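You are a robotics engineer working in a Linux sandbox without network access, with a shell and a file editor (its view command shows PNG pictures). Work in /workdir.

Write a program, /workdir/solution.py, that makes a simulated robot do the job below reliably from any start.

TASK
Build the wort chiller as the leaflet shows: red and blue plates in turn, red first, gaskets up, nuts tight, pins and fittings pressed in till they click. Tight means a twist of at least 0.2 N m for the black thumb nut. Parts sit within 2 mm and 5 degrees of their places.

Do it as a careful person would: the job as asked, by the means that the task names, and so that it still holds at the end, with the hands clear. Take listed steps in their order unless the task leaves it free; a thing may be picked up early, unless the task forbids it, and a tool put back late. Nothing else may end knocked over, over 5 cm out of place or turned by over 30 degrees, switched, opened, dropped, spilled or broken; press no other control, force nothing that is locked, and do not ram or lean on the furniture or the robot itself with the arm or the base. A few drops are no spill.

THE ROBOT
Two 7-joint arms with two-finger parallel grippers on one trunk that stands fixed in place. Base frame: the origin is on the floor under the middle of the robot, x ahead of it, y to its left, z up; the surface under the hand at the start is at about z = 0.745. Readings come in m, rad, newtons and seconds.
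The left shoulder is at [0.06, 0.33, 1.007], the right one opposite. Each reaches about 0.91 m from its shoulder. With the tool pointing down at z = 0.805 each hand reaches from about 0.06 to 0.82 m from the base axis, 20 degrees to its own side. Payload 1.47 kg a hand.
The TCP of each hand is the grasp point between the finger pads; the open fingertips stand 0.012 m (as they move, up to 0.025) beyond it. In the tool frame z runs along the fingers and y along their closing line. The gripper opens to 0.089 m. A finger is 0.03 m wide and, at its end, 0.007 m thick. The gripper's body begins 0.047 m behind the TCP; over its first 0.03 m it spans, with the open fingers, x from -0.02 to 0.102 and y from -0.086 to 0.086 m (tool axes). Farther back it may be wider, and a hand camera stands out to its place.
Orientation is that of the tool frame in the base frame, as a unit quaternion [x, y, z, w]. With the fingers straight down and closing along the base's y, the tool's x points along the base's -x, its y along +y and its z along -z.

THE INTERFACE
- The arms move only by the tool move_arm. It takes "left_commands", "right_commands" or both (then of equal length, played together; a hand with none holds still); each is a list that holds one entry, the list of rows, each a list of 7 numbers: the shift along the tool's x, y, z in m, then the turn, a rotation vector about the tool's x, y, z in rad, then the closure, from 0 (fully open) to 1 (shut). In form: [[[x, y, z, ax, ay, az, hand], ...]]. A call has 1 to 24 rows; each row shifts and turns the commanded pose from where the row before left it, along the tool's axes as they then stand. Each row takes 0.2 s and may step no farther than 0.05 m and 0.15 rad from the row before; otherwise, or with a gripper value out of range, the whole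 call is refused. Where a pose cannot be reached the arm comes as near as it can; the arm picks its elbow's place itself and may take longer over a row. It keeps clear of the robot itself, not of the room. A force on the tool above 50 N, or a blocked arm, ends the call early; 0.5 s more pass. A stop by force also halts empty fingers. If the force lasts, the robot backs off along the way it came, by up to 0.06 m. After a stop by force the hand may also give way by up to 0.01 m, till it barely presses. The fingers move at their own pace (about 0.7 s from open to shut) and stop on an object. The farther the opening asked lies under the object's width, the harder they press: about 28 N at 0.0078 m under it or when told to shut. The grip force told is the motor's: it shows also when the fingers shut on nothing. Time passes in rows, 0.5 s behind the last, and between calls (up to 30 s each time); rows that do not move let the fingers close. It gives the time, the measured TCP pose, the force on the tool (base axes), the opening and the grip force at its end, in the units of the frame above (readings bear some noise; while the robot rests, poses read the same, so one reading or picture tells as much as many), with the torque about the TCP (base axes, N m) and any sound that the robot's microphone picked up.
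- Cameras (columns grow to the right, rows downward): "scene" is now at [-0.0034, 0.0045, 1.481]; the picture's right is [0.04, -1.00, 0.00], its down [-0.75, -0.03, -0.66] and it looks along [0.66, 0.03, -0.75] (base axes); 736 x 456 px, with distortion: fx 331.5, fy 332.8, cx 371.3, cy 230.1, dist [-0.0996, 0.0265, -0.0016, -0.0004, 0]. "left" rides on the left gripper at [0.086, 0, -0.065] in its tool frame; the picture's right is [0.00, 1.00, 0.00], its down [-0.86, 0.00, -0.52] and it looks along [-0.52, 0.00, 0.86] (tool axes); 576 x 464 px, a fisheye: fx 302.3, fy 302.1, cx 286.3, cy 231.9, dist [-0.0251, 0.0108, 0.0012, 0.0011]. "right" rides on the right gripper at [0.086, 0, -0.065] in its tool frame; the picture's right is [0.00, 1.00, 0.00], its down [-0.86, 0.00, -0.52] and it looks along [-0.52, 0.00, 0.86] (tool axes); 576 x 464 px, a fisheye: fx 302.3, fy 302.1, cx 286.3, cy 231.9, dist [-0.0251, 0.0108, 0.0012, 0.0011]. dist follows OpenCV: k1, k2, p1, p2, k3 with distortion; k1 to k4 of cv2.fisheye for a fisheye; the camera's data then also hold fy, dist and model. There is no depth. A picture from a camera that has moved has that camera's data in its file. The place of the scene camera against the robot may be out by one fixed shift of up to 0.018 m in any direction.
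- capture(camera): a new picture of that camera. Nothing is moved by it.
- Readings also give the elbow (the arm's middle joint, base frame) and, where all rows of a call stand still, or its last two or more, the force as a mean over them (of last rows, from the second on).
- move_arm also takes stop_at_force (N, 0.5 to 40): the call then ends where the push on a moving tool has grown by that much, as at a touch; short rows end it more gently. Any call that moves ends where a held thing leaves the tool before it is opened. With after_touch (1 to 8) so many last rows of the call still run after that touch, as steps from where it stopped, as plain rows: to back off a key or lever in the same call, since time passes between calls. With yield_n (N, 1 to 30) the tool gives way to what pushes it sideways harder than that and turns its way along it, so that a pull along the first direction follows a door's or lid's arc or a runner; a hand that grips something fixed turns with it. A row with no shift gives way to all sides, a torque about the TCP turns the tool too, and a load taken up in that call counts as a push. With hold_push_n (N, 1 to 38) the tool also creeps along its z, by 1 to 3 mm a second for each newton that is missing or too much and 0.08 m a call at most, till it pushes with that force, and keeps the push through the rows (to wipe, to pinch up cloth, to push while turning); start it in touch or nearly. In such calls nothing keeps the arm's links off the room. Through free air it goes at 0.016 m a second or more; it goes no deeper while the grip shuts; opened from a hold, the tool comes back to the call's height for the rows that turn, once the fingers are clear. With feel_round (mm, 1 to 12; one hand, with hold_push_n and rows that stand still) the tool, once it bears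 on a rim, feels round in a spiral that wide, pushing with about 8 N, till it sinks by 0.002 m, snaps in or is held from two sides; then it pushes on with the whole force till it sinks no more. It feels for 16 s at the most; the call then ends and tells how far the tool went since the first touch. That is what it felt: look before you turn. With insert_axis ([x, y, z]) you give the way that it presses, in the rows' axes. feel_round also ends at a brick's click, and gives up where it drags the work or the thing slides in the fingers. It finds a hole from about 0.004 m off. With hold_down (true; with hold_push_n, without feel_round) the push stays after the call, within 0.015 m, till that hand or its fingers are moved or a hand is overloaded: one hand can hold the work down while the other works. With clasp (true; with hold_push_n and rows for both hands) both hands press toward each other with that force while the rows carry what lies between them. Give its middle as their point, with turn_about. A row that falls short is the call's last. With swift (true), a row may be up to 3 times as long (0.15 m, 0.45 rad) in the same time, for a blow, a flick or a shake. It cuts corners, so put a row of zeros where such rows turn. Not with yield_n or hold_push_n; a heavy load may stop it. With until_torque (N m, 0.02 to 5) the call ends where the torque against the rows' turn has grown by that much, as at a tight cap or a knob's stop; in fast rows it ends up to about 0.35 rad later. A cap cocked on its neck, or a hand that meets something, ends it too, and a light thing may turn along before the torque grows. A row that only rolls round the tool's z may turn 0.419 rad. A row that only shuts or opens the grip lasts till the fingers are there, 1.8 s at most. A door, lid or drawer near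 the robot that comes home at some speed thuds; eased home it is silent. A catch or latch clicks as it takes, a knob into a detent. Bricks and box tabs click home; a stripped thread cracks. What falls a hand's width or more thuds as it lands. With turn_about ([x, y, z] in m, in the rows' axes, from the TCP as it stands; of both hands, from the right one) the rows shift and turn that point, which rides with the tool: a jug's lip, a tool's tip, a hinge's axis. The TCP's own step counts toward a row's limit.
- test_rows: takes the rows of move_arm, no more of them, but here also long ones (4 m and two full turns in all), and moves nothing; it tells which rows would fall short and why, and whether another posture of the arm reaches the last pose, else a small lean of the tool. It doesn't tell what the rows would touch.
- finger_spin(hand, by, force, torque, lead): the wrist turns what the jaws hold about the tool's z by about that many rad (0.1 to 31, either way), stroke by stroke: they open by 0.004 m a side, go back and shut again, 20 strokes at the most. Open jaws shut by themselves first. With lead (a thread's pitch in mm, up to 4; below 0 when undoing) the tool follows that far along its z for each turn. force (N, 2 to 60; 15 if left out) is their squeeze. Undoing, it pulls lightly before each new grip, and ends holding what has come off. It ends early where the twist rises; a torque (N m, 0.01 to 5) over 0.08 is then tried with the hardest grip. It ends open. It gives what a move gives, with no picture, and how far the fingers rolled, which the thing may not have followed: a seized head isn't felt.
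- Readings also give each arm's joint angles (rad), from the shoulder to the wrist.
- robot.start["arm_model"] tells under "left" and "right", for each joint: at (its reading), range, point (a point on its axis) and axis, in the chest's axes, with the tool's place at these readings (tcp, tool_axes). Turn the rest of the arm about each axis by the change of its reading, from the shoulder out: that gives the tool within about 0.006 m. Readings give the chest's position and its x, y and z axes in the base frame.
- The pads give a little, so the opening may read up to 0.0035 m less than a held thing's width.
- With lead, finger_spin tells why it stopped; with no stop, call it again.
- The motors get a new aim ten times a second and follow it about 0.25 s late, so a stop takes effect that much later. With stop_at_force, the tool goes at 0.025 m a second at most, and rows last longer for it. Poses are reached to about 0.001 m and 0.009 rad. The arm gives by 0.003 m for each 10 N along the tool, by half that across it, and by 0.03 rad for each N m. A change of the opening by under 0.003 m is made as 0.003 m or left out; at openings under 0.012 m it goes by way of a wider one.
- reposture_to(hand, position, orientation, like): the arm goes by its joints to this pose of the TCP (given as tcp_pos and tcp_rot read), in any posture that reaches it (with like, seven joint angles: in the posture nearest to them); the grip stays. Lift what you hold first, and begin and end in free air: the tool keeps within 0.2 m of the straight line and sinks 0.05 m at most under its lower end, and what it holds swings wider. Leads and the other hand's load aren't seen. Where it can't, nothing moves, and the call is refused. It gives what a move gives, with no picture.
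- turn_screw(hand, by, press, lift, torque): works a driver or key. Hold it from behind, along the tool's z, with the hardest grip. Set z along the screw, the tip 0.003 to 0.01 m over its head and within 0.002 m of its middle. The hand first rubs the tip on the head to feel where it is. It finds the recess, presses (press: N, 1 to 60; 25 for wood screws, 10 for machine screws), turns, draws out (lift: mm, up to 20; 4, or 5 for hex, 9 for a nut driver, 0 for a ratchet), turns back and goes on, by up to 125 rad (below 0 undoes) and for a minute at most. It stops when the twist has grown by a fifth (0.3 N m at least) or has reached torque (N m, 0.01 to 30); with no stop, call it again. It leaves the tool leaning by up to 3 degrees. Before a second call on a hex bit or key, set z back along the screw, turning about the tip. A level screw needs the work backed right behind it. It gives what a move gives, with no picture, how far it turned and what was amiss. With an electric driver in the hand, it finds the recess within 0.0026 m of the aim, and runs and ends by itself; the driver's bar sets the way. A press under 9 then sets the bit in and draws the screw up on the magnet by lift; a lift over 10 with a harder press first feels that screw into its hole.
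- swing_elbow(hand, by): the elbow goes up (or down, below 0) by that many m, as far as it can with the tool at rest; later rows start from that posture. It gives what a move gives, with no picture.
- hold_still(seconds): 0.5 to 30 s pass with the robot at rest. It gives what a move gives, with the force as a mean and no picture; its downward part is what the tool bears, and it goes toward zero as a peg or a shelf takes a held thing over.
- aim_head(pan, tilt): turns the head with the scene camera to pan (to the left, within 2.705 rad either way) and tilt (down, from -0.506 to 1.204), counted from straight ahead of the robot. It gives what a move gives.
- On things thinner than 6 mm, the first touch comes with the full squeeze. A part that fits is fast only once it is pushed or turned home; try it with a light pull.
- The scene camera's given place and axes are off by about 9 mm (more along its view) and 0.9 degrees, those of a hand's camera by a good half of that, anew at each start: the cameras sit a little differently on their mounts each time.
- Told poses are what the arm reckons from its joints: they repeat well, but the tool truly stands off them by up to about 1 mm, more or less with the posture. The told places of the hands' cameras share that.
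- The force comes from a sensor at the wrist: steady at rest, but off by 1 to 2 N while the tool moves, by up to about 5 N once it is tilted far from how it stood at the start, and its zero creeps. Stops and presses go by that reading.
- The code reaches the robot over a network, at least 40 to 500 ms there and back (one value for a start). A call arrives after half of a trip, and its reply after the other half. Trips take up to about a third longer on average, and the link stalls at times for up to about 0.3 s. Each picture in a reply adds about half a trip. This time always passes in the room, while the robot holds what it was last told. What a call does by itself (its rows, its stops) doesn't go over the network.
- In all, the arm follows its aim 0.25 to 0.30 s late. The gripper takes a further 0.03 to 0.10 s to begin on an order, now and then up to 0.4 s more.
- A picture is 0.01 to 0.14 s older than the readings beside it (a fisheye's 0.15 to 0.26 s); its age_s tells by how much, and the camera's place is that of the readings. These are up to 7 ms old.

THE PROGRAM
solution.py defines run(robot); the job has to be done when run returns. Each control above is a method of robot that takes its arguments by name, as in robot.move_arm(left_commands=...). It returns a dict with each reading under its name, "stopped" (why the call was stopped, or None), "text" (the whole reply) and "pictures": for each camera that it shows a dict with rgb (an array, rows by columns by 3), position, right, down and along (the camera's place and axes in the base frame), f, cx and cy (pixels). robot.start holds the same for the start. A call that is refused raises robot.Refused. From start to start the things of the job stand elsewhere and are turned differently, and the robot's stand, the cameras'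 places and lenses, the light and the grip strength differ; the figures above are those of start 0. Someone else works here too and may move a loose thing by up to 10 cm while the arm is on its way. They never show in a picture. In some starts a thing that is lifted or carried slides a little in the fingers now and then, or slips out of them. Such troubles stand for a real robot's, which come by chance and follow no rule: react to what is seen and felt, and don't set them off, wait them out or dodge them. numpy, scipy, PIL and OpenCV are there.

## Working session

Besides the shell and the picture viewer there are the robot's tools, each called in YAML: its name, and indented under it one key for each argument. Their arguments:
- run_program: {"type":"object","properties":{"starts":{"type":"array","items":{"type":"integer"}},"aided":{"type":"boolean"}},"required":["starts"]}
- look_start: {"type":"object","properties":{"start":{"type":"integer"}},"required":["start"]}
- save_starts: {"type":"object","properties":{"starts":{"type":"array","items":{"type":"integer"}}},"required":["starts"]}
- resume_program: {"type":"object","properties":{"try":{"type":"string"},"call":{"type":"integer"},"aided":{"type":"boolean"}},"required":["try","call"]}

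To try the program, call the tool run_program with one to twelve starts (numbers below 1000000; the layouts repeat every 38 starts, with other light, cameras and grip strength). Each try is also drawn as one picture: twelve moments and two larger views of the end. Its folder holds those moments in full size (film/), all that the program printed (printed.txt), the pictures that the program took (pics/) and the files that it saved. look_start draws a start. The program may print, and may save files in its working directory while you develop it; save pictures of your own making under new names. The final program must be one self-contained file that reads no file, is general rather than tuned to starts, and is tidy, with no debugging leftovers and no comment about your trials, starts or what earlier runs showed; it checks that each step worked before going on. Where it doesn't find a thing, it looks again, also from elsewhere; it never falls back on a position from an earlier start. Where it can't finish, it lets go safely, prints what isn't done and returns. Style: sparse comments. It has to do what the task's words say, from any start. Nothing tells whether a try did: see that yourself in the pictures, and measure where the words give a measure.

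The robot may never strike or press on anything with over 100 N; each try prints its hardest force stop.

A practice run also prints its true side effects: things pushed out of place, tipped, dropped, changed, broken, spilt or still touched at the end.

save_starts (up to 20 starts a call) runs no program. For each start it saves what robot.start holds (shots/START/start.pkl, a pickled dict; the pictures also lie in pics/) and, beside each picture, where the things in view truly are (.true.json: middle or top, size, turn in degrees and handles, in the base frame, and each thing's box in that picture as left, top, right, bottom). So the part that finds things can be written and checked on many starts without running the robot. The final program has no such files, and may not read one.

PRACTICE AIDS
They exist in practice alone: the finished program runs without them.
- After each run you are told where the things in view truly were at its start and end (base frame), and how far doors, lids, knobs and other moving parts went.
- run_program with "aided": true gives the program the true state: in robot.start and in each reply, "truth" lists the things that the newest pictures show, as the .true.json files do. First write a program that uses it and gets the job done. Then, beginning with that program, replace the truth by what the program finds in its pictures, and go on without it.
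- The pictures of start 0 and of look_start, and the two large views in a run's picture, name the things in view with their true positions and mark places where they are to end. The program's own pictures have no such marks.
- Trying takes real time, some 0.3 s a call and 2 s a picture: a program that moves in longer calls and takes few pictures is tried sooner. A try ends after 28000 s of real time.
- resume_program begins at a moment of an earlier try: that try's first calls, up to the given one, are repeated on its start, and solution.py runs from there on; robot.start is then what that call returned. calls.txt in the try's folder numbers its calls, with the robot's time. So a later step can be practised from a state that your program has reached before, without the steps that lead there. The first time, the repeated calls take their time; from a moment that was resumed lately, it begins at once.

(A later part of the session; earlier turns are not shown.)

View /workdir/pics/m.png

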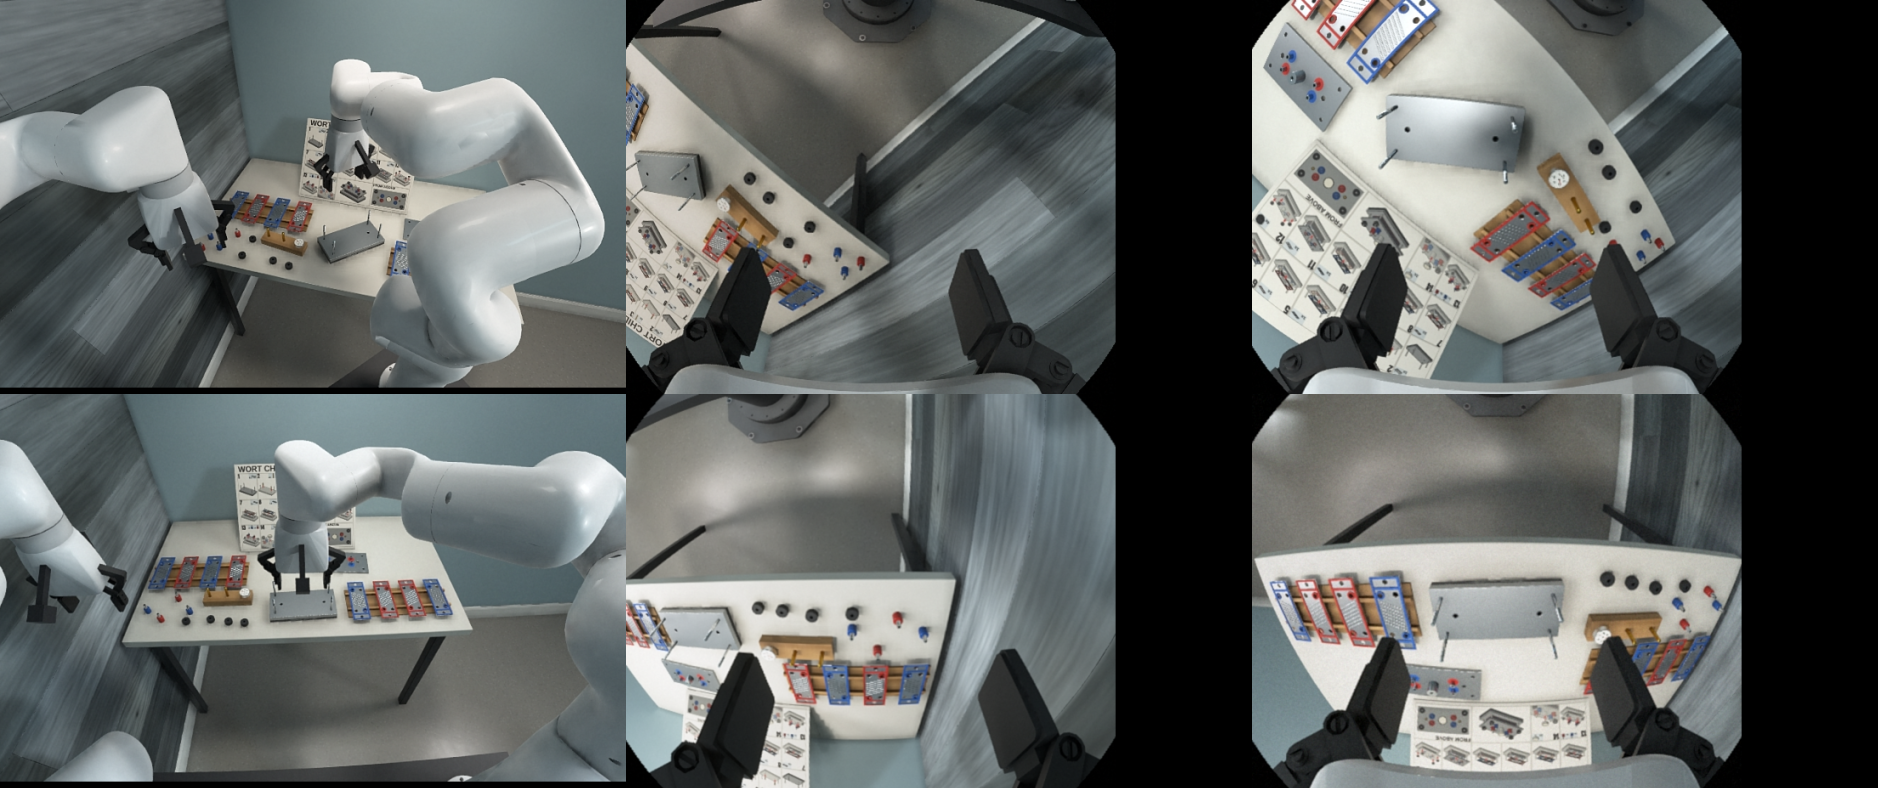

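```bash
cd /workdir/dev; ls -la; wc -l p*.py; cat p1_geom.py p2_model.py
```

```text
total 40116
drwxr-xr-x 2 agent agent     4096 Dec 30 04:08 .
drwxr-xr-x 8 agent agent     4096 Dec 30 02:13 ..
-rw-r--r-- 1 agent agent 40929036 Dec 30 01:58 S4.pkl
-rw-r--r-- 1 agent agent     2569 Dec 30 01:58 ba.py
-rwxr-xr-x 1 agent agent      348 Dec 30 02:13 build.sh
-rw-r--r-- 1 agent agent     3872 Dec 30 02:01 calib_test.py
-rw-r--r-- 1 agent agent     3260 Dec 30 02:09 dv.py
-rw-r--r-- 1 agent agent     1496 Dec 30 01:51 exp1.py
-rw-r--r-- 1 agent agent     2943 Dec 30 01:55 exp2.py
-rw-r--r-- 1 agent agent     3213 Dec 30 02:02 exp3.py
-rw-r--r-- 1 agent agent     2715 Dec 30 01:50 lib0.py
-rw-r--r-- 1 agent agent     3851 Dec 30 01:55 lib1.py
-rw-r--r-- 1 agent agent     1792 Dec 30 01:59 mont.py
-rw-r--r-- 1 agent agent      457 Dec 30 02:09 mount0.pkl
-rw-r--r-- 1 agent agent     1597 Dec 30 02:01 p1_geom.py
-rw-r--r-- 1 agent agent     6877 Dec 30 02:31 p2_model.py
-rw-r--r-- 1 agent agent    10318 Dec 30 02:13 p3_vision.py
-rw-r--r-- 1 agent agent     4642 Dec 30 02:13 p4_motion.py
-rw-r--r-- 1 agent agent      458 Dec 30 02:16 sh.py
-rw-r--r-- 1 agent agent      736 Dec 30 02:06 t1.py
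-rw-r--r-- 1 agent agent     2531 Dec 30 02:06 t2.py
-rw-r--r-- 1 agent agent     1289 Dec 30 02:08 t3.py
-rw-r--r-- 1 agent agent     3516 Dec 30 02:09 t4.py
-rw-r--r-- 1 agent agent     6359 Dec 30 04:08 x0.py
-rw-r--r-- 1 agent agent     2333 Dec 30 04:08 x10.py
-rw-r--r-- 1 agent agent     2001 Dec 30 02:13 x4.py
-rw-r--r-- 1 agent agent     2980 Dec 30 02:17 x5.py
-rw-r--r-- 1 agent agent     3249 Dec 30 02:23 x6.py
-rw-r--r-- 1 agent agent     2827 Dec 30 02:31 x7.py
-rw-r--r-- 1 agent agent      524 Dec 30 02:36 x8.py
-rw-r--r-- 1 agent agent      805 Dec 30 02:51 x9.py
   68 p1_geom.py
  155 p2_model.py
  203 p3_vision.py
   98 p4_motion.py
  524 total
"""Builds the wort chiller: guide pins, eight plates, cover, four nuts, four fittings, thermometer."""
import cv2
import numpy as np
from scipy.spatial.transform import Rotation

MM = 0.001
PI = np.pi
UP = np.array([0., 0., 1.])


def wrap(a, period=2 * PI):
    return (a + period / 2) % period - period / 2


def norm(v):
    return np.linalg.norm(v, axis=-1)


def unit(v):
    return v / (norm(v)[..., None] + 1e-12)


def exp_rot(v):
    return cv2.Rodrigues(np.asarray(v, float))[0]


def log_rot(R):
    return Rotation.from_matrix(R).as_rotvec()


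class Pose:
    def __init__(self, p=(0, 0, 0), R=None):
        self.p = np.array(p, float)
        self.R = np.eye(3) if R is None else np.array(R, float)

    def __matmul__(self, other):
        return Pose(self(other.p), self.R @ other.R)

    def __call__(self, points):
        return np.asarray(points, float) @ self.R.T + self.p

    def inv(self):
        return Pose(-self.R.T @ self.p, self.R.T)

    def shifted(self, d):
        return Pose(self.p + d, self.R)

    def raised(self, dz):
        return self.shifted(UP * dz)

    @property
    def yaw(self):
        return np.arctan2(self.R[1, 0] - self.R[0, 1], self.R[0, 0] + self.R[1, 1])

    @property
    def tilt(self):
        return np.arccos(np.clip(self.R[2, 2], -1, 1))


def flat(x, y, z, yaw=0.):
    return Pose((x, y, z), exp_rot(UP * yaw))


def pointing(azimuth, lean=0.):
    """Tool axes: fingers down, the camera toward azimuth, the fingertips leaning the same way."""
    return exp_rot(UP * azimuth) @ exp_rot([0, -lean, 0]) @ np.diag([1., -1., -1.])


# ---------------------------------------------------------------- the parts, as boxes and cylinders

NONE, STEEL, HOLE, WOOD, WHITE, BLACK, BRASS, RED, BLUE, HAND = range(10)

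PIN_X, STUD_X, STUD_Y, PORT_X, PORT_Y = 65 * MM, 83 * MM, 34 * MM, 42 * MM, 13.5 * MM
BASE_H, STUD_TOP, PLATE_H, RACK_H, COVER_H, BOSS_TOP = 24 * MM, 89 * MM, 4.5 * MM, 15 * MM, 8 * MM, 34 * MM
PIN_L, NUT_H, FITTING_H, HOLDER_H, HOLDER_PITCH = 56 * MM, 16 * MM, 21 * MM, 24 * MM, 55 * MM
FULL_GAP = 0.0889
CORNERS = [(1, 1), (-1, -1), (1, -1), (-1, 1)]


class Solid:
    """An upright box or cylinder, given in mm; traced solids lend their edges to the fits."""

    def __init__(self, material, x, y, z0, z1, half_x, half_y=None, traced=True):
        self.material, self.traced, self.round = material, traced, half_y is None
        self.centre = np.array([x, y, (z0 + z1) / 2]) * MM
        self.half = np.array([half_x, half_x if self.round else half_y, (z1 - z0) / 2]) * MM

    def hit(self, origin, rays):
        o = origin - self.centre
        rays = np.where(np.abs(rays) < 1e-9, 1e-9, rays)
        a, b = (-self.half - o) / rays, (self.half - o) / rays
        near, far = np.minimum(a, b).max(1), np.maximum(a, b).min(1)
        if self.round:
            aa, bb = (rays[:, :2] ** 2).sum(1), rays[:, :2] @ o[:2]
            disc = bb ** 2 - aa * (o[:2] @ o[:2] - self.half[0] ** 2)
            root = np.sqrt(np.maximum(disc, 0))
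            near = np.where(disc > 0, np.maximum(near, (-bb - root) / aa), np.inf)
            far = np.minimum(far, (-bb + root) / aa)
        return np.where((near < far) & (near > 0), near, np.inf)

    def edges(self, eye, step):
        points, tangents = [], []

        def line(middle, axis):
            n = int(2 * self.half[axis] / step)
            s = (np.arange(n) - (n - 1) / 2) * step
            points.append(middle + np.outer(s, np.eye(3)[axis]))
            tangents.append(np.tile(np.eye(3)[axis], (n, 1)))

        r, h = self.half[0], self.half[2]
        if self.round:
            a = np.linspace(0, 2 * PI, 4 * max(3, int(PI * r / step / 2)), endpoint=False)
            for z in (h, -h) if h > 0.3 * MM else (h,):
                points.append(np.c_[r * np.cos(a), r * np.sin(a), np.full(len(a), z)])
                tangents.append(np.c_[-np.sin(a), np.cos(a), 0 * a])
            e = eye - self.centre
            if norm(e[:2]) > r:
                for a in np.arctan2(e[1], e[0]) + np.arccos(r / norm(e[:2])) * np.array([1, -1]):
                    line(r * np.array([np.cos(a), np.sin(a), 0]), 2)
        else:
            for axis in range(3):
                for signs in CORNERS:
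                    line(self.half * np.insert(signs, axis, 0), axis)
        return np.vstack(points) + self.centre, np.vstack(tangents)

    def distance(self, points):
        d = np.abs(points - self.centre) - self.half
        if self.round:
            d = np.c_[norm((points - self.centre)[:, :2]) - self.half[0], d[:, 2]]
        return norm(np.maximum(d, 0)) + np.minimum(d.max(1), 0)


def hole(x, y, z, radius, traced=True):
    return Solid(HOLE, x, y, z - 0.05, z + 0.05, radius, traced=traced)


def plate_shape(colour):
    s = 1 if colour == BLUE else -1
    shape = [Solid(STEEL, 0, 0, 0, 3.4, 75, 26, traced=False)]
    for k in (1, -1):
        shape += [Solid(colour, 0, 23.85 * k, 3.4, 4, 74.7, 1.95), Solid(colour, 73.3 * k, 0, 3.4, 4, 1.5, 22.5),
                  Solid(colour, 54.8 * k, 0, 3.4, 4, 1.9, 22.5), Solid(colour, 42 * k, 13.5 * k * s, 3.4, 4, 7.4),
                  hole(42 * k, 13.5 * k * s, 4, 5.5, traced=False)]
    return shape


def base_shape():
    return ([Solid(STEEL, 0, 0, 0, 24, 100, 50), hole(65, 0, 24, 4.25), hole(-65, 0, 24, 4.25)]
            + [Solid(WHITE, 83 * i, 34 * j, 24, 88, 3) for i, j in CORNERS])


def cover_shape():
    shape = [Solid(STEEL, 0, 0, 0, 8, 100, 50), Solid(STEEL, 0, 0, 8, 34, 11), hole(0, 0, 34, 4),
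             hole(65, 0, 8, 5.1), hole(-65, 0, 8, 5.1)]
    for i, j in CORNERS:
        shape += [hole(83 * i, 34 * j, 8, 4.2), Solid(RED if i == j else BLUE, 42 * i, 13.5 * j, 8, 8.3, 11.2),
                  Solid(HAND, 42 * i, 13.5 * j, 8, 20, 5.6, traced=False)]
    return shape


def fitting_shape(colour):
    return [Solid(colour, 0, 0, 0, 20, 9), Solid(HAND, 0, 0, 20, 36, 5.2, traced=False), hole(0, 0, 36, 2.5)]


SHAPES = {
    'red plate': plate_shape(RED), 'blue plate': plate_shape(BLUE), 'base': base_shape(), 'cover': cover_shape(),
    'red fitting': fitting_shape(RED), 'blue fitting': fitting_shape(BLUE),
    'pin': [Solid(BRASS, 0, 0, 1.5, 54.5, 4), Solid(BRASS, 0, 0, 0, 56, 2.5)],
    'nut': [Solid(BLACK, 0, 0, 5, 16, 11.8), Solid(BLACK, 0, 0, 0, 5, 8), hole(0, 0, 16, 3.1)],
    'thermometer': [Solid(STEEL, 0, 0, 0, 10.2, 15.5), Solid(WHITE, 0, 0, 10.2, 10.4, 15), Solid(STEEL, 0, 0, -20, 0, 3)],
    'holder': [Solid(WOOD, 0, 0, 0, 24, 75, 22)],
}


def fingertip(gap):
    """How far the fingertips stand beyond the TCP at this opening."""
    return np.sqrt(0.055 ** 2 - (gap / 2 - 0.009) ** 2) - 0.030


def hand_shape(gap):
    y, z = gap / 2 / MM, fingertip(gap) / MM
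    shape = [Solid(HAND, 0, 0, -90, -46, 25, 90, traced=False)]
    for k in (1, -1):
        shape += [Solid(HAND, 0, k * (y + 4), z - 45, z + 1, 16.5, 5, traced=False),
                  Solid(HAND, 0, k * (y + 20), z - 70, z - 30, 20, 20, traced=False)]
    return shape


def finger_shape(gap):
    y, z = gap / 2 / MM, fingertip(gap) / MM
    shape = []
    for k in (1, -1):
        shape += [Solid(BLACK, 0, k * (y + 4.45), z - 36, z - 3, 16, 2.45),
                  Solid(BLACK, 0, k * (y + 4.45), z - 36, z - 1.7, 15, 2.45),
                  Solid(BLACK, 0, k * (y + 0.65), z - 36, z - 2.2, 13.6, 1),
                  Solid(HAND, 0, k * (y + 20), z - 70, z - 30, 22, 21, traced=False),
                  Solid(HAND, 0, k * (y + 10), z - 40, z - 9, 9, 3, traced=False)]
    return shape


class Part:
    def __init__(self, kind, pose, shape=None):
        self.kind, self.pose, self.shape = kind, pose, shape or SHAPES[kind]
        self.radius = max(norm(np.abs(s.centre) + s.half) for s in self.shape)

    def distance(self, points):
        local = self.pose.inv()(points)
        return np.min([s.distance(local) for s in self.shape], axis=0)


def cast(eye, rays, parts):
    """Depth and material of what each ray meets first."""
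    depth, material = np.full(len(rays), np.inf), np.zeros(len(rays), int)
    for part in parts:
        origin, local = part.pose.inv()(eye), rays @ part.pose.R
        close = np.flatnonzero(origin @ origin - (local @ origin) ** 2 < part.radius ** 2)
        for solid in part.shape if len(close) else ():
            t = solid.hit(origin, local[close])
            first = t < depth[close]
            depth[close[first]], material[close[first]] = t[first], solid.material
    return depth, material
```

```bash
cd /workdir/dev; cat p3_vision.py p4_motion.py
```

```text
# ---------------------------------------------------------------- pictures and edge fits

TINTS = {RED: (0.8, -1.4, 0.6), BLUE: (-0.9, 0., 0.9), BRASS: (0.25, 0.65, -1.3), WOOD: (0.9, 0., -0.9),
         BLACK: (-0.33, -0.34, -0.33)}
NOMINAL_MOUNT = Pose((0.0863, 0, -0.0648), exp_rot([0, -0.5439, 0]) @ exp_rot(UP * PI / 2))


def sample(image, uv):
    flat_uv = uv.reshape(-1, 2).astype(np.float32)
    grid = np.pad(flat_uv, ((0, 512 - len(flat_uv) % 512), (0, 0))).reshape(-1, 512, 2)
    values = cv2.remap(image, grid, None, cv2.INTER_LINEAR, borderMode=cv2.BORDER_REPLICATE)
    return values.reshape(-1, *image.shape[2:])[:len(flat_uv)].reshape(*uv.shape[:-1], *image.shape[2:])


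def told_pose(data):
    u, _, vt = np.linalg.svd(np.array([data['right'], data['down'], data['along']]).T)
    return Pose(data['position'], u @ vt)


class View:
    """A picture with its camera, which sits at mount on tool (the scene camera: on the base frame)."""

    def __init__(self, data, tool=None, mount=None, gap=None):
        self.data, self.tool, self.mount, self.gap = data, tool or Pose(), mount or told_pose(data), gap
        self.focal = np.array([data['f'], data.get('fy', data['f'])])
        self.middle = np.array([data['cx'], data['cy']])
        self.dist, self.fisheye = np.array(data['dist'], float), data['model'] == 'fisheye'
        rgb = np.asarray(data['rgb'], np.float32)
        self.size = np.array(rgb.shape[1::-1])
        pixels = rgb[::4, ::4].reshape(-1, 3)
        top, low = pixels.max(1), pixels.min(1)
        pale = pixels[(low > 0.6 * top) & (top < 250) & (top >= min(np.percentile(top, 55), 150))]
        white = np.median(pale, axis=0) if len(pale) > 50 else np.ones(3)
        self.rgb = cv2.GaussianBlur(rgb * (white.mean() / white).astype(np.float32), (0, 0), 0.6)

    @property
    def pose(self):
        return self.tool @ self.mount

    def pixels(self, q):
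        """Pixels of points given in the camera's frame."""
        d = self.dist
        if self.fisheye:
            r = norm(q[..., :2]) + 1e-12
            t = np.arctan2(r, q[..., 2])
            t2 = t * t
            xy = q[..., :2] * (t * (1 + t2 * (d[0] + t2 * (d[1] + t2 * (d[2] + t2 * d[3])))) / r)[..., None]
        else:
            z = np.maximum(q[..., 2], 1e-3)
            a, b = q[..., 0] / z, q[..., 1] / z
            r2 = np.minimum(a * a + b * b, 3)
            k = 1 + r2 * (d[0] + r2 * (d[1] + r2 * d[4]))
            xy = np.stack([a * k + 2 * d[2] * a * b + d[3] * (r2 + 2 * a * a),
                           b * k + d[2] * (r2 + 2 * b * b) + 2 * d[3] * a * b], -1)
        return xy * self.focal + self.middle

    def project(self, points):
        return self.pixels(self.pose.inv()(points))

    def inside(self, uv, border=6):
        ok = ((uv > border) & (uv < self.size - 1 - border)).all(-1)
        return ok & (norm(uv - self.middle) < 1.03 * self.focal[0] - border) if self.fisheye else ok

    def hand(self):
        return [Part('hand', self.tool, hand_shape(self.gap))] if self.gap is not None else []


class Trace:
    """Points on a part's outline that a view should show, each with the contrast to expect."""

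    def __init__(self, view, part, others, spacing=3.5):
        self.view, self.part = view, part
        eye = view.pose.p
        step = max(spacing * norm(part.pose.p - eye) / view.focal[0], 0.8 * MM)
        pieces = [s.edges(part.pose.inv()(eye), step) for s in part.shape if s.traced]
        local, tangent = (np.vstack(x) for x in zip(*pieces))
        own = np.concatenate([[s.material] * len(x[0]) for s, x in zip([s for s in part.shape if s.traced], pieces)])
        points, tangent = part.pose(local), tangent @ part.pose.R.T
        across = np.cross(tangent, unit(points - eye))
        keep = view.inside(view.project(points)) & (norm(across) > 0.25)
        local, own, points, tangent, across = local[keep], own[keep], points[keep], tangent[keep], unit(across[keep])
        scene = [part] + [o for o in others if o is not part] + (view.hand() if part.kind != 'fingers' else [])
        (da, ma), (db, mb) = (cast(eye, unit(points + s * across - eye), scene) for s in (0.15 * MM, -0.15 * MM))
        reach = norm(points - eye)
        keep = (np.minimum(da, db) > reach - 2.5 * MM) & (ma != HAND) & (mb != HAND) & ((ma == own) | (mb == own))
        with np.errstate(invalid='ignore'):
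            keep &= (ma != mb) | ((own == STEEL) & (np.abs(da - db) > 4 * MM))
        self.local, points, own, ma, mb = local[keep], points[keep], own[keep], ma[keep], mb[keep]
        uv = view.project(points)
        along = unit(view.project(points + 1e-4 * tangent[keep]) - uv)
        self.normal = along[:, ::-1] * [1, -1]
        self.normal *= np.sign(((view.project(points + 1e-4 * across[keep]) - uv) * self.normal).sum(1))[:, None]
        self.normal *= np.where(ma == own, 1, -1)[:, None]
        self.tint = np.array([TINTS.get(m, (0, 0, 0)) for m in own], float).reshape(-1, 3)
        self.tint[(own == HOLE) & ((ma == BLACK) | (mb == BLACK))] = TINTS[BLACK]
        self.material = own

    def __len__(self):
        return len(self.local)

    def contrast(self, inner, outer):
        """How well colours on the two sides of the points agree with the edge expected there."""
        d = inner - outer
        tinted = (d * self.tint).sum(-1)
        return np.where(self.tint.any(1), tinted, 0.58 * norm(d)) / (0.5 * (inner + outer).mean(-1) + 20)

    def measure(self, reach):
        """Finds the edge within reach (px) of each point; gives its pixel and a weight."""
        uv = self.view.project(self.part.pose(self.local))
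        s = np.arange(-reach - 1.5, reach + 1.6, 0.5)
        grid = uv + s[:, None, None] * self.normal
        along = self.normal[:, ::-1] * [1, -1]
        colour = sum(sample(self.view.rgb, grid + k * along) for k in (-1, 0, 1)) / 3
        score = self.contrast(colour[4:], colour[:-4])
        slope = score * (0.5 * (colour[4:] + colour[:-4]).mean(-1) + 20)
        s = s[2:-2]
        peak = (slope[1:-1] >= slope[2:]) & (slope[1:-1] > slope[:-2])
        rank = np.where(peak, np.sqrt(np.maximum(score[1:-1], 0)), 0) * np.exp(-(s[1:-1, None] / reach) ** 2)
        i, n = rank.argmax(0) + 1, np.arange(len(self))
        a, b, c = slope[i - 1, n], slope[i, n], slope[i + 1, n]
        offset = s[i] + 0.25 * np.clip((a - c) / np.minimum(a - 2 * b + c, -1e-6), -1, 1)
        self.found = uv + offset[:, None] * self.normal
        self.weight = np.where(rank.max(0) > 0, np.clip((score[i, n] - 0.025) / 0.1, 0, 1), 0)

    def residual(self):
        """Distances to the found edges (px), and how they change as the points move in the base frame."""
        camera = self.view.pose
        q = camera.inv()(self.part.pose(self.local))
        r = ((self.view.pixels(q + 1e-6 * np.eye(4, 3, -1)[:, None]) - self.found) * self.normal).sum(-1)
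        return r[0], (r[1:] - r[0]).T / 1e-6 @ camera.R.T

    def agreement(self):
        self.measure(2.5)
        return (self.weight > 0.25) & (np.abs(self.residual()[0]) < 1.2)


class Freedom:
    """Six unknowns with a prior (mm, degrees) that move the named poses about a frame."""

    def __init__(self, frame, sigma, targets):
        self.frame, self.x = frame, np.zeros(6)
        self.sigma = np.maximum(np.r_[np.array(sigma[:3]) * MM, np.radians(sigma[3:])], 1e-7)
        self.targets = [(thing, name, getattr(thing, name)) for thing, name in targets]

    def apply(self):
        change = self.frame @ Pose(self.x[:3], exp_rot(self.x[3:])) @ self.frame.inv()
        for thing, name, first in self.targets:
            setattr(thing, name, change @ first)

    def jacobian(self, trace, gradient):
        for thing, name, _ in self.targets:
            if thing is trace.part or thing is trace.view and (name == 'mount' or trace.part.kind != 'fingers'):
                frame = trace.view.tool @ self.frame if name == 'mount' else self.frame
                g = gradient @ frame.R * (1 if name == 'pose' else -1)
                return np.c_[g, np.cross(frame.inv()(trace.part.pose(trace.local)) - self.x[:3], g)]
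        return None


def refine(pairs, others, freedoms, reaches=(4, 2.5, 2.5)):
    """Moves the freedoms till the outlines of the (view, part) pairs lie on the pictures' edges."""
    sigma = np.concatenate([f.sigma for f in freedoms])
    traces = []
    for reach in reaches:
        traces = [t for t in (Trace(view, part, others) for view, part in pairs) if len(t) > 5]
        for t in traces:
            t.measure(reach)
        for _ in range(3):
            x = np.concatenate([f.x for f in freedoms])
            H, g = np.diag(sigma ** -2), x / sigma ** 2
            for t in traces:
                r, gradient = t.residual()
                blocks = [(k, f.jacobian(t, gradient)) for k, f in enumerate(freedoms)]
                index = np.concatenate([6 * k + np.arange(6) for k, J in blocks if J is not None])
                J = np.hstack([J for _, J in blocks if J is not None])
                w = 0.5 * t.weight / (1 + (r / (0.25 * reach)) ** 2)
                H[np.ix_(index, index)] += J.T @ (J * w[:, None])
                g[index] += J.T @ (w * r)
            for f, d in zip(freedoms, np.linalg.solve(H, g).reshape(-1, 6)):
                f.x = f.x - d
                f.apply()
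    return traces


def quality(traces):
    """The share of outline points that lie on an edge, and their number."""
    good = np.concatenate([t.agreement() for t in traces] + [[]])
    return (good.mean() if len(good) > 12 else 0.), len(good)


def calibrate(views, plates, others):
    """Finds where a hand camera sits on its tool, from the fingers and from plates seen in several views."""
    fingers = [(v, Part('fingers', v.tool, finger_shape(v.gap))) for v in views]
    freedoms = [Freedom(views[0].mount, [5, 5, 5, .5, .5, .5], [(v, 'mount') for v in views])]
    freedoms += [Freedom(p.pose, [15, 15, 1, .1, .1, 5], [(p, 'pose')]) for p in plates]
    freedoms += [Freedom(v.tool, [.3, .3, .3, .08, .08, .08], [(v, 'tool')]) for v in views]
    traces = []
    for reach in (10, 6, 4, 2.5, 2.5):
        for view, part in fingers:
            part.pose = view.tool
        traces = refine(fingers + [(v, p) for v in views for p in plates], others, freedoms, [reach])
    return traces


# ---------------------------------------------------------------- the arms

class Trouble(Exception):
    """A step did not work out."""


def between(a, b, t):
    return Pose(a.p + t * (b.p - a.p), a.R @ exp_rot(t * log_rot(a.R.T @ b.R)))


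class Kinematics:
    def __init__(self, model, chest):
        self.at, self.range = np.array(model['at']), np.array(model['range'])
        self.points, self.axes = np.array(model['point']) + chest, unit(np.array(model['axis']))
        u, _, vt = np.linalg.svd(np.array(model['tool_axes']).T)
        self.tool = Pose(np.array(model['tcp']) + chest, u @ vt)

    def forward(self, q):
        """The tool's pose, and a point and the direction of each joint's axis."""
        R, t, points, axes = np.eye(3), np.zeros(3), np.zeros((7, 3)), np.zeros((7, 3))
        for i in range(7):
            points[i], axes[i] = R @ self.points[i] + t, R @ self.axes[i]
            R = R @ exp_rot(self.axes[i] * (q[i] - self.at[i]))
            t = points[i] - R @ self.points[i]
        return Pose(R @ self.tool.p + t, R @ self.tool.R), points, axes

    def solve(self, goal, q, swing=0.):
        q = np.array(q, float)
        for _ in range(40):
            tool, points, axes = self.forward(q)
            error = np.r_[goal.p - tool.p, 0.3 * log_rot(goal.R @ tool.R.T), 0.1 * (swing - q[2])]
            J = np.vstack([np.cross(axes, tool.p - points).T, 0.3 * axes.T, 0.1 * np.eye(7)[2]])
            step = np.linalg.solve(J.T @ J + 1e-4 * np.eye(7), J.T @ error)
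            q += step * min(1, 0.4 / np.abs(step).max())
            if np.abs(step).max() < 1e-3:
                break
        q[6] = wrap(q[6])
        inside = (q > self.range[:, 0] + 0.08).all() and (q < self.range[:, 1] - 0.08).all()
        return q if inside and norm(error[:6]) < 2e-3 else None


class Arm:
    def __init__(self, robot, side):
        self.robot, self.side, self.sign = robot, side, 1 if side == 'left' else -1
        self.kin = Kinematics(robot.start['arm_model'][side], np.array(robot.start['chest position']))
        self.shoulder = self.kin.points[0]
        self.closure, self.mount = 0., NOMINAL_MOUNT
        self.read(robot.start)

    def read(self, reply, aim=None):
        get = lambda name: np.array(reply[f'{self.side}_{name}'], float)
        self.pose = Pose(get('tcp_pos'), Rotation.from_quat(get('tcp_rot')).as_matrix())
        self.q, self.force, self.gap = get('joint angles'), get('contact_force'), float(get('finger_gap'))
        self.text, self.stopped = reply['text'], reply['stopped']
        self.aim = self.pose if aim is None or self.stopped or 'short' in self.text else aim
        return reply

    def posture(self, goal):
        azimuth = np.arctan2(goal.R[0, 1], -goal.R[1, 1])
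        bearing = np.arctan2(*(goal.p - self.shoulder)[1::-1])
        return self.kin.solve(goal, [self.sign * -bearing, 0.4, 0, 1.6, 0, 1.0, self.sign * wrap(azimuth - bearing)])

    def send(self, rows, **options):
        rows = [[float(v) for v in row] for row in rows]
        return self.robot.move_arm(**{f'{self.side}_commands': [rows]}, **options)

    def move(self, *goals, gap=None, step=0.04, **options):
        """Goes through the poses on straight lines; the fingers go to the gap on the way."""
        if gap is not None:
            self.closure = 1 - gap / FULL_GAP
        path = [self.aim]
        for goal in goals:
            last = path[-1]
            n = int(max(norm(goal.p - last.p) / step, norm(log_rot(last.R.T @ goal.R)) / 0.13)) + 1
            path += [between(last, goal, (i + 1) / n) for i in range(n)]
        for i in range(0, len(path) - 1, 24):
            piece = path[i:i + 25]
            steps = [a.inv() @ b for a, b in zip(piece, piece[1:])]
            self.read(self.send([[*s.p, *log_rot(s.R), self.closure] for s in steps], **options), piece[-1])
            if self.stopped:
                break
        return not self.stopped

    def grip(self, gap):
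        self.closure = 1 - gap / FULL_GAP
        self.read(self.send([[0, 0, 0, 0, 0, 0, self.closure]]), self.aim)

    def jump(self, goal, q):
        self.read(self.robot.reposture_to(hand=self.side, position=goal.p.tolist(), like=q.tolist(),
                                          orientation=Rotation.from_matrix(goal.R).as_quat().tolist()), goal)

    def rest(self, seconds=0.5):
        self.read(self.robot.hold_still(seconds=seconds), self.aim)

    def look(self):
        self.rest()
        data = self.robot.capture(camera=self.side)['pictures'][self.side]
        return View(data, Pose(self.pose.p, told_pose(data).R @ NOMINAL_MOUNT.R.T), self.mount, self.gap)
```

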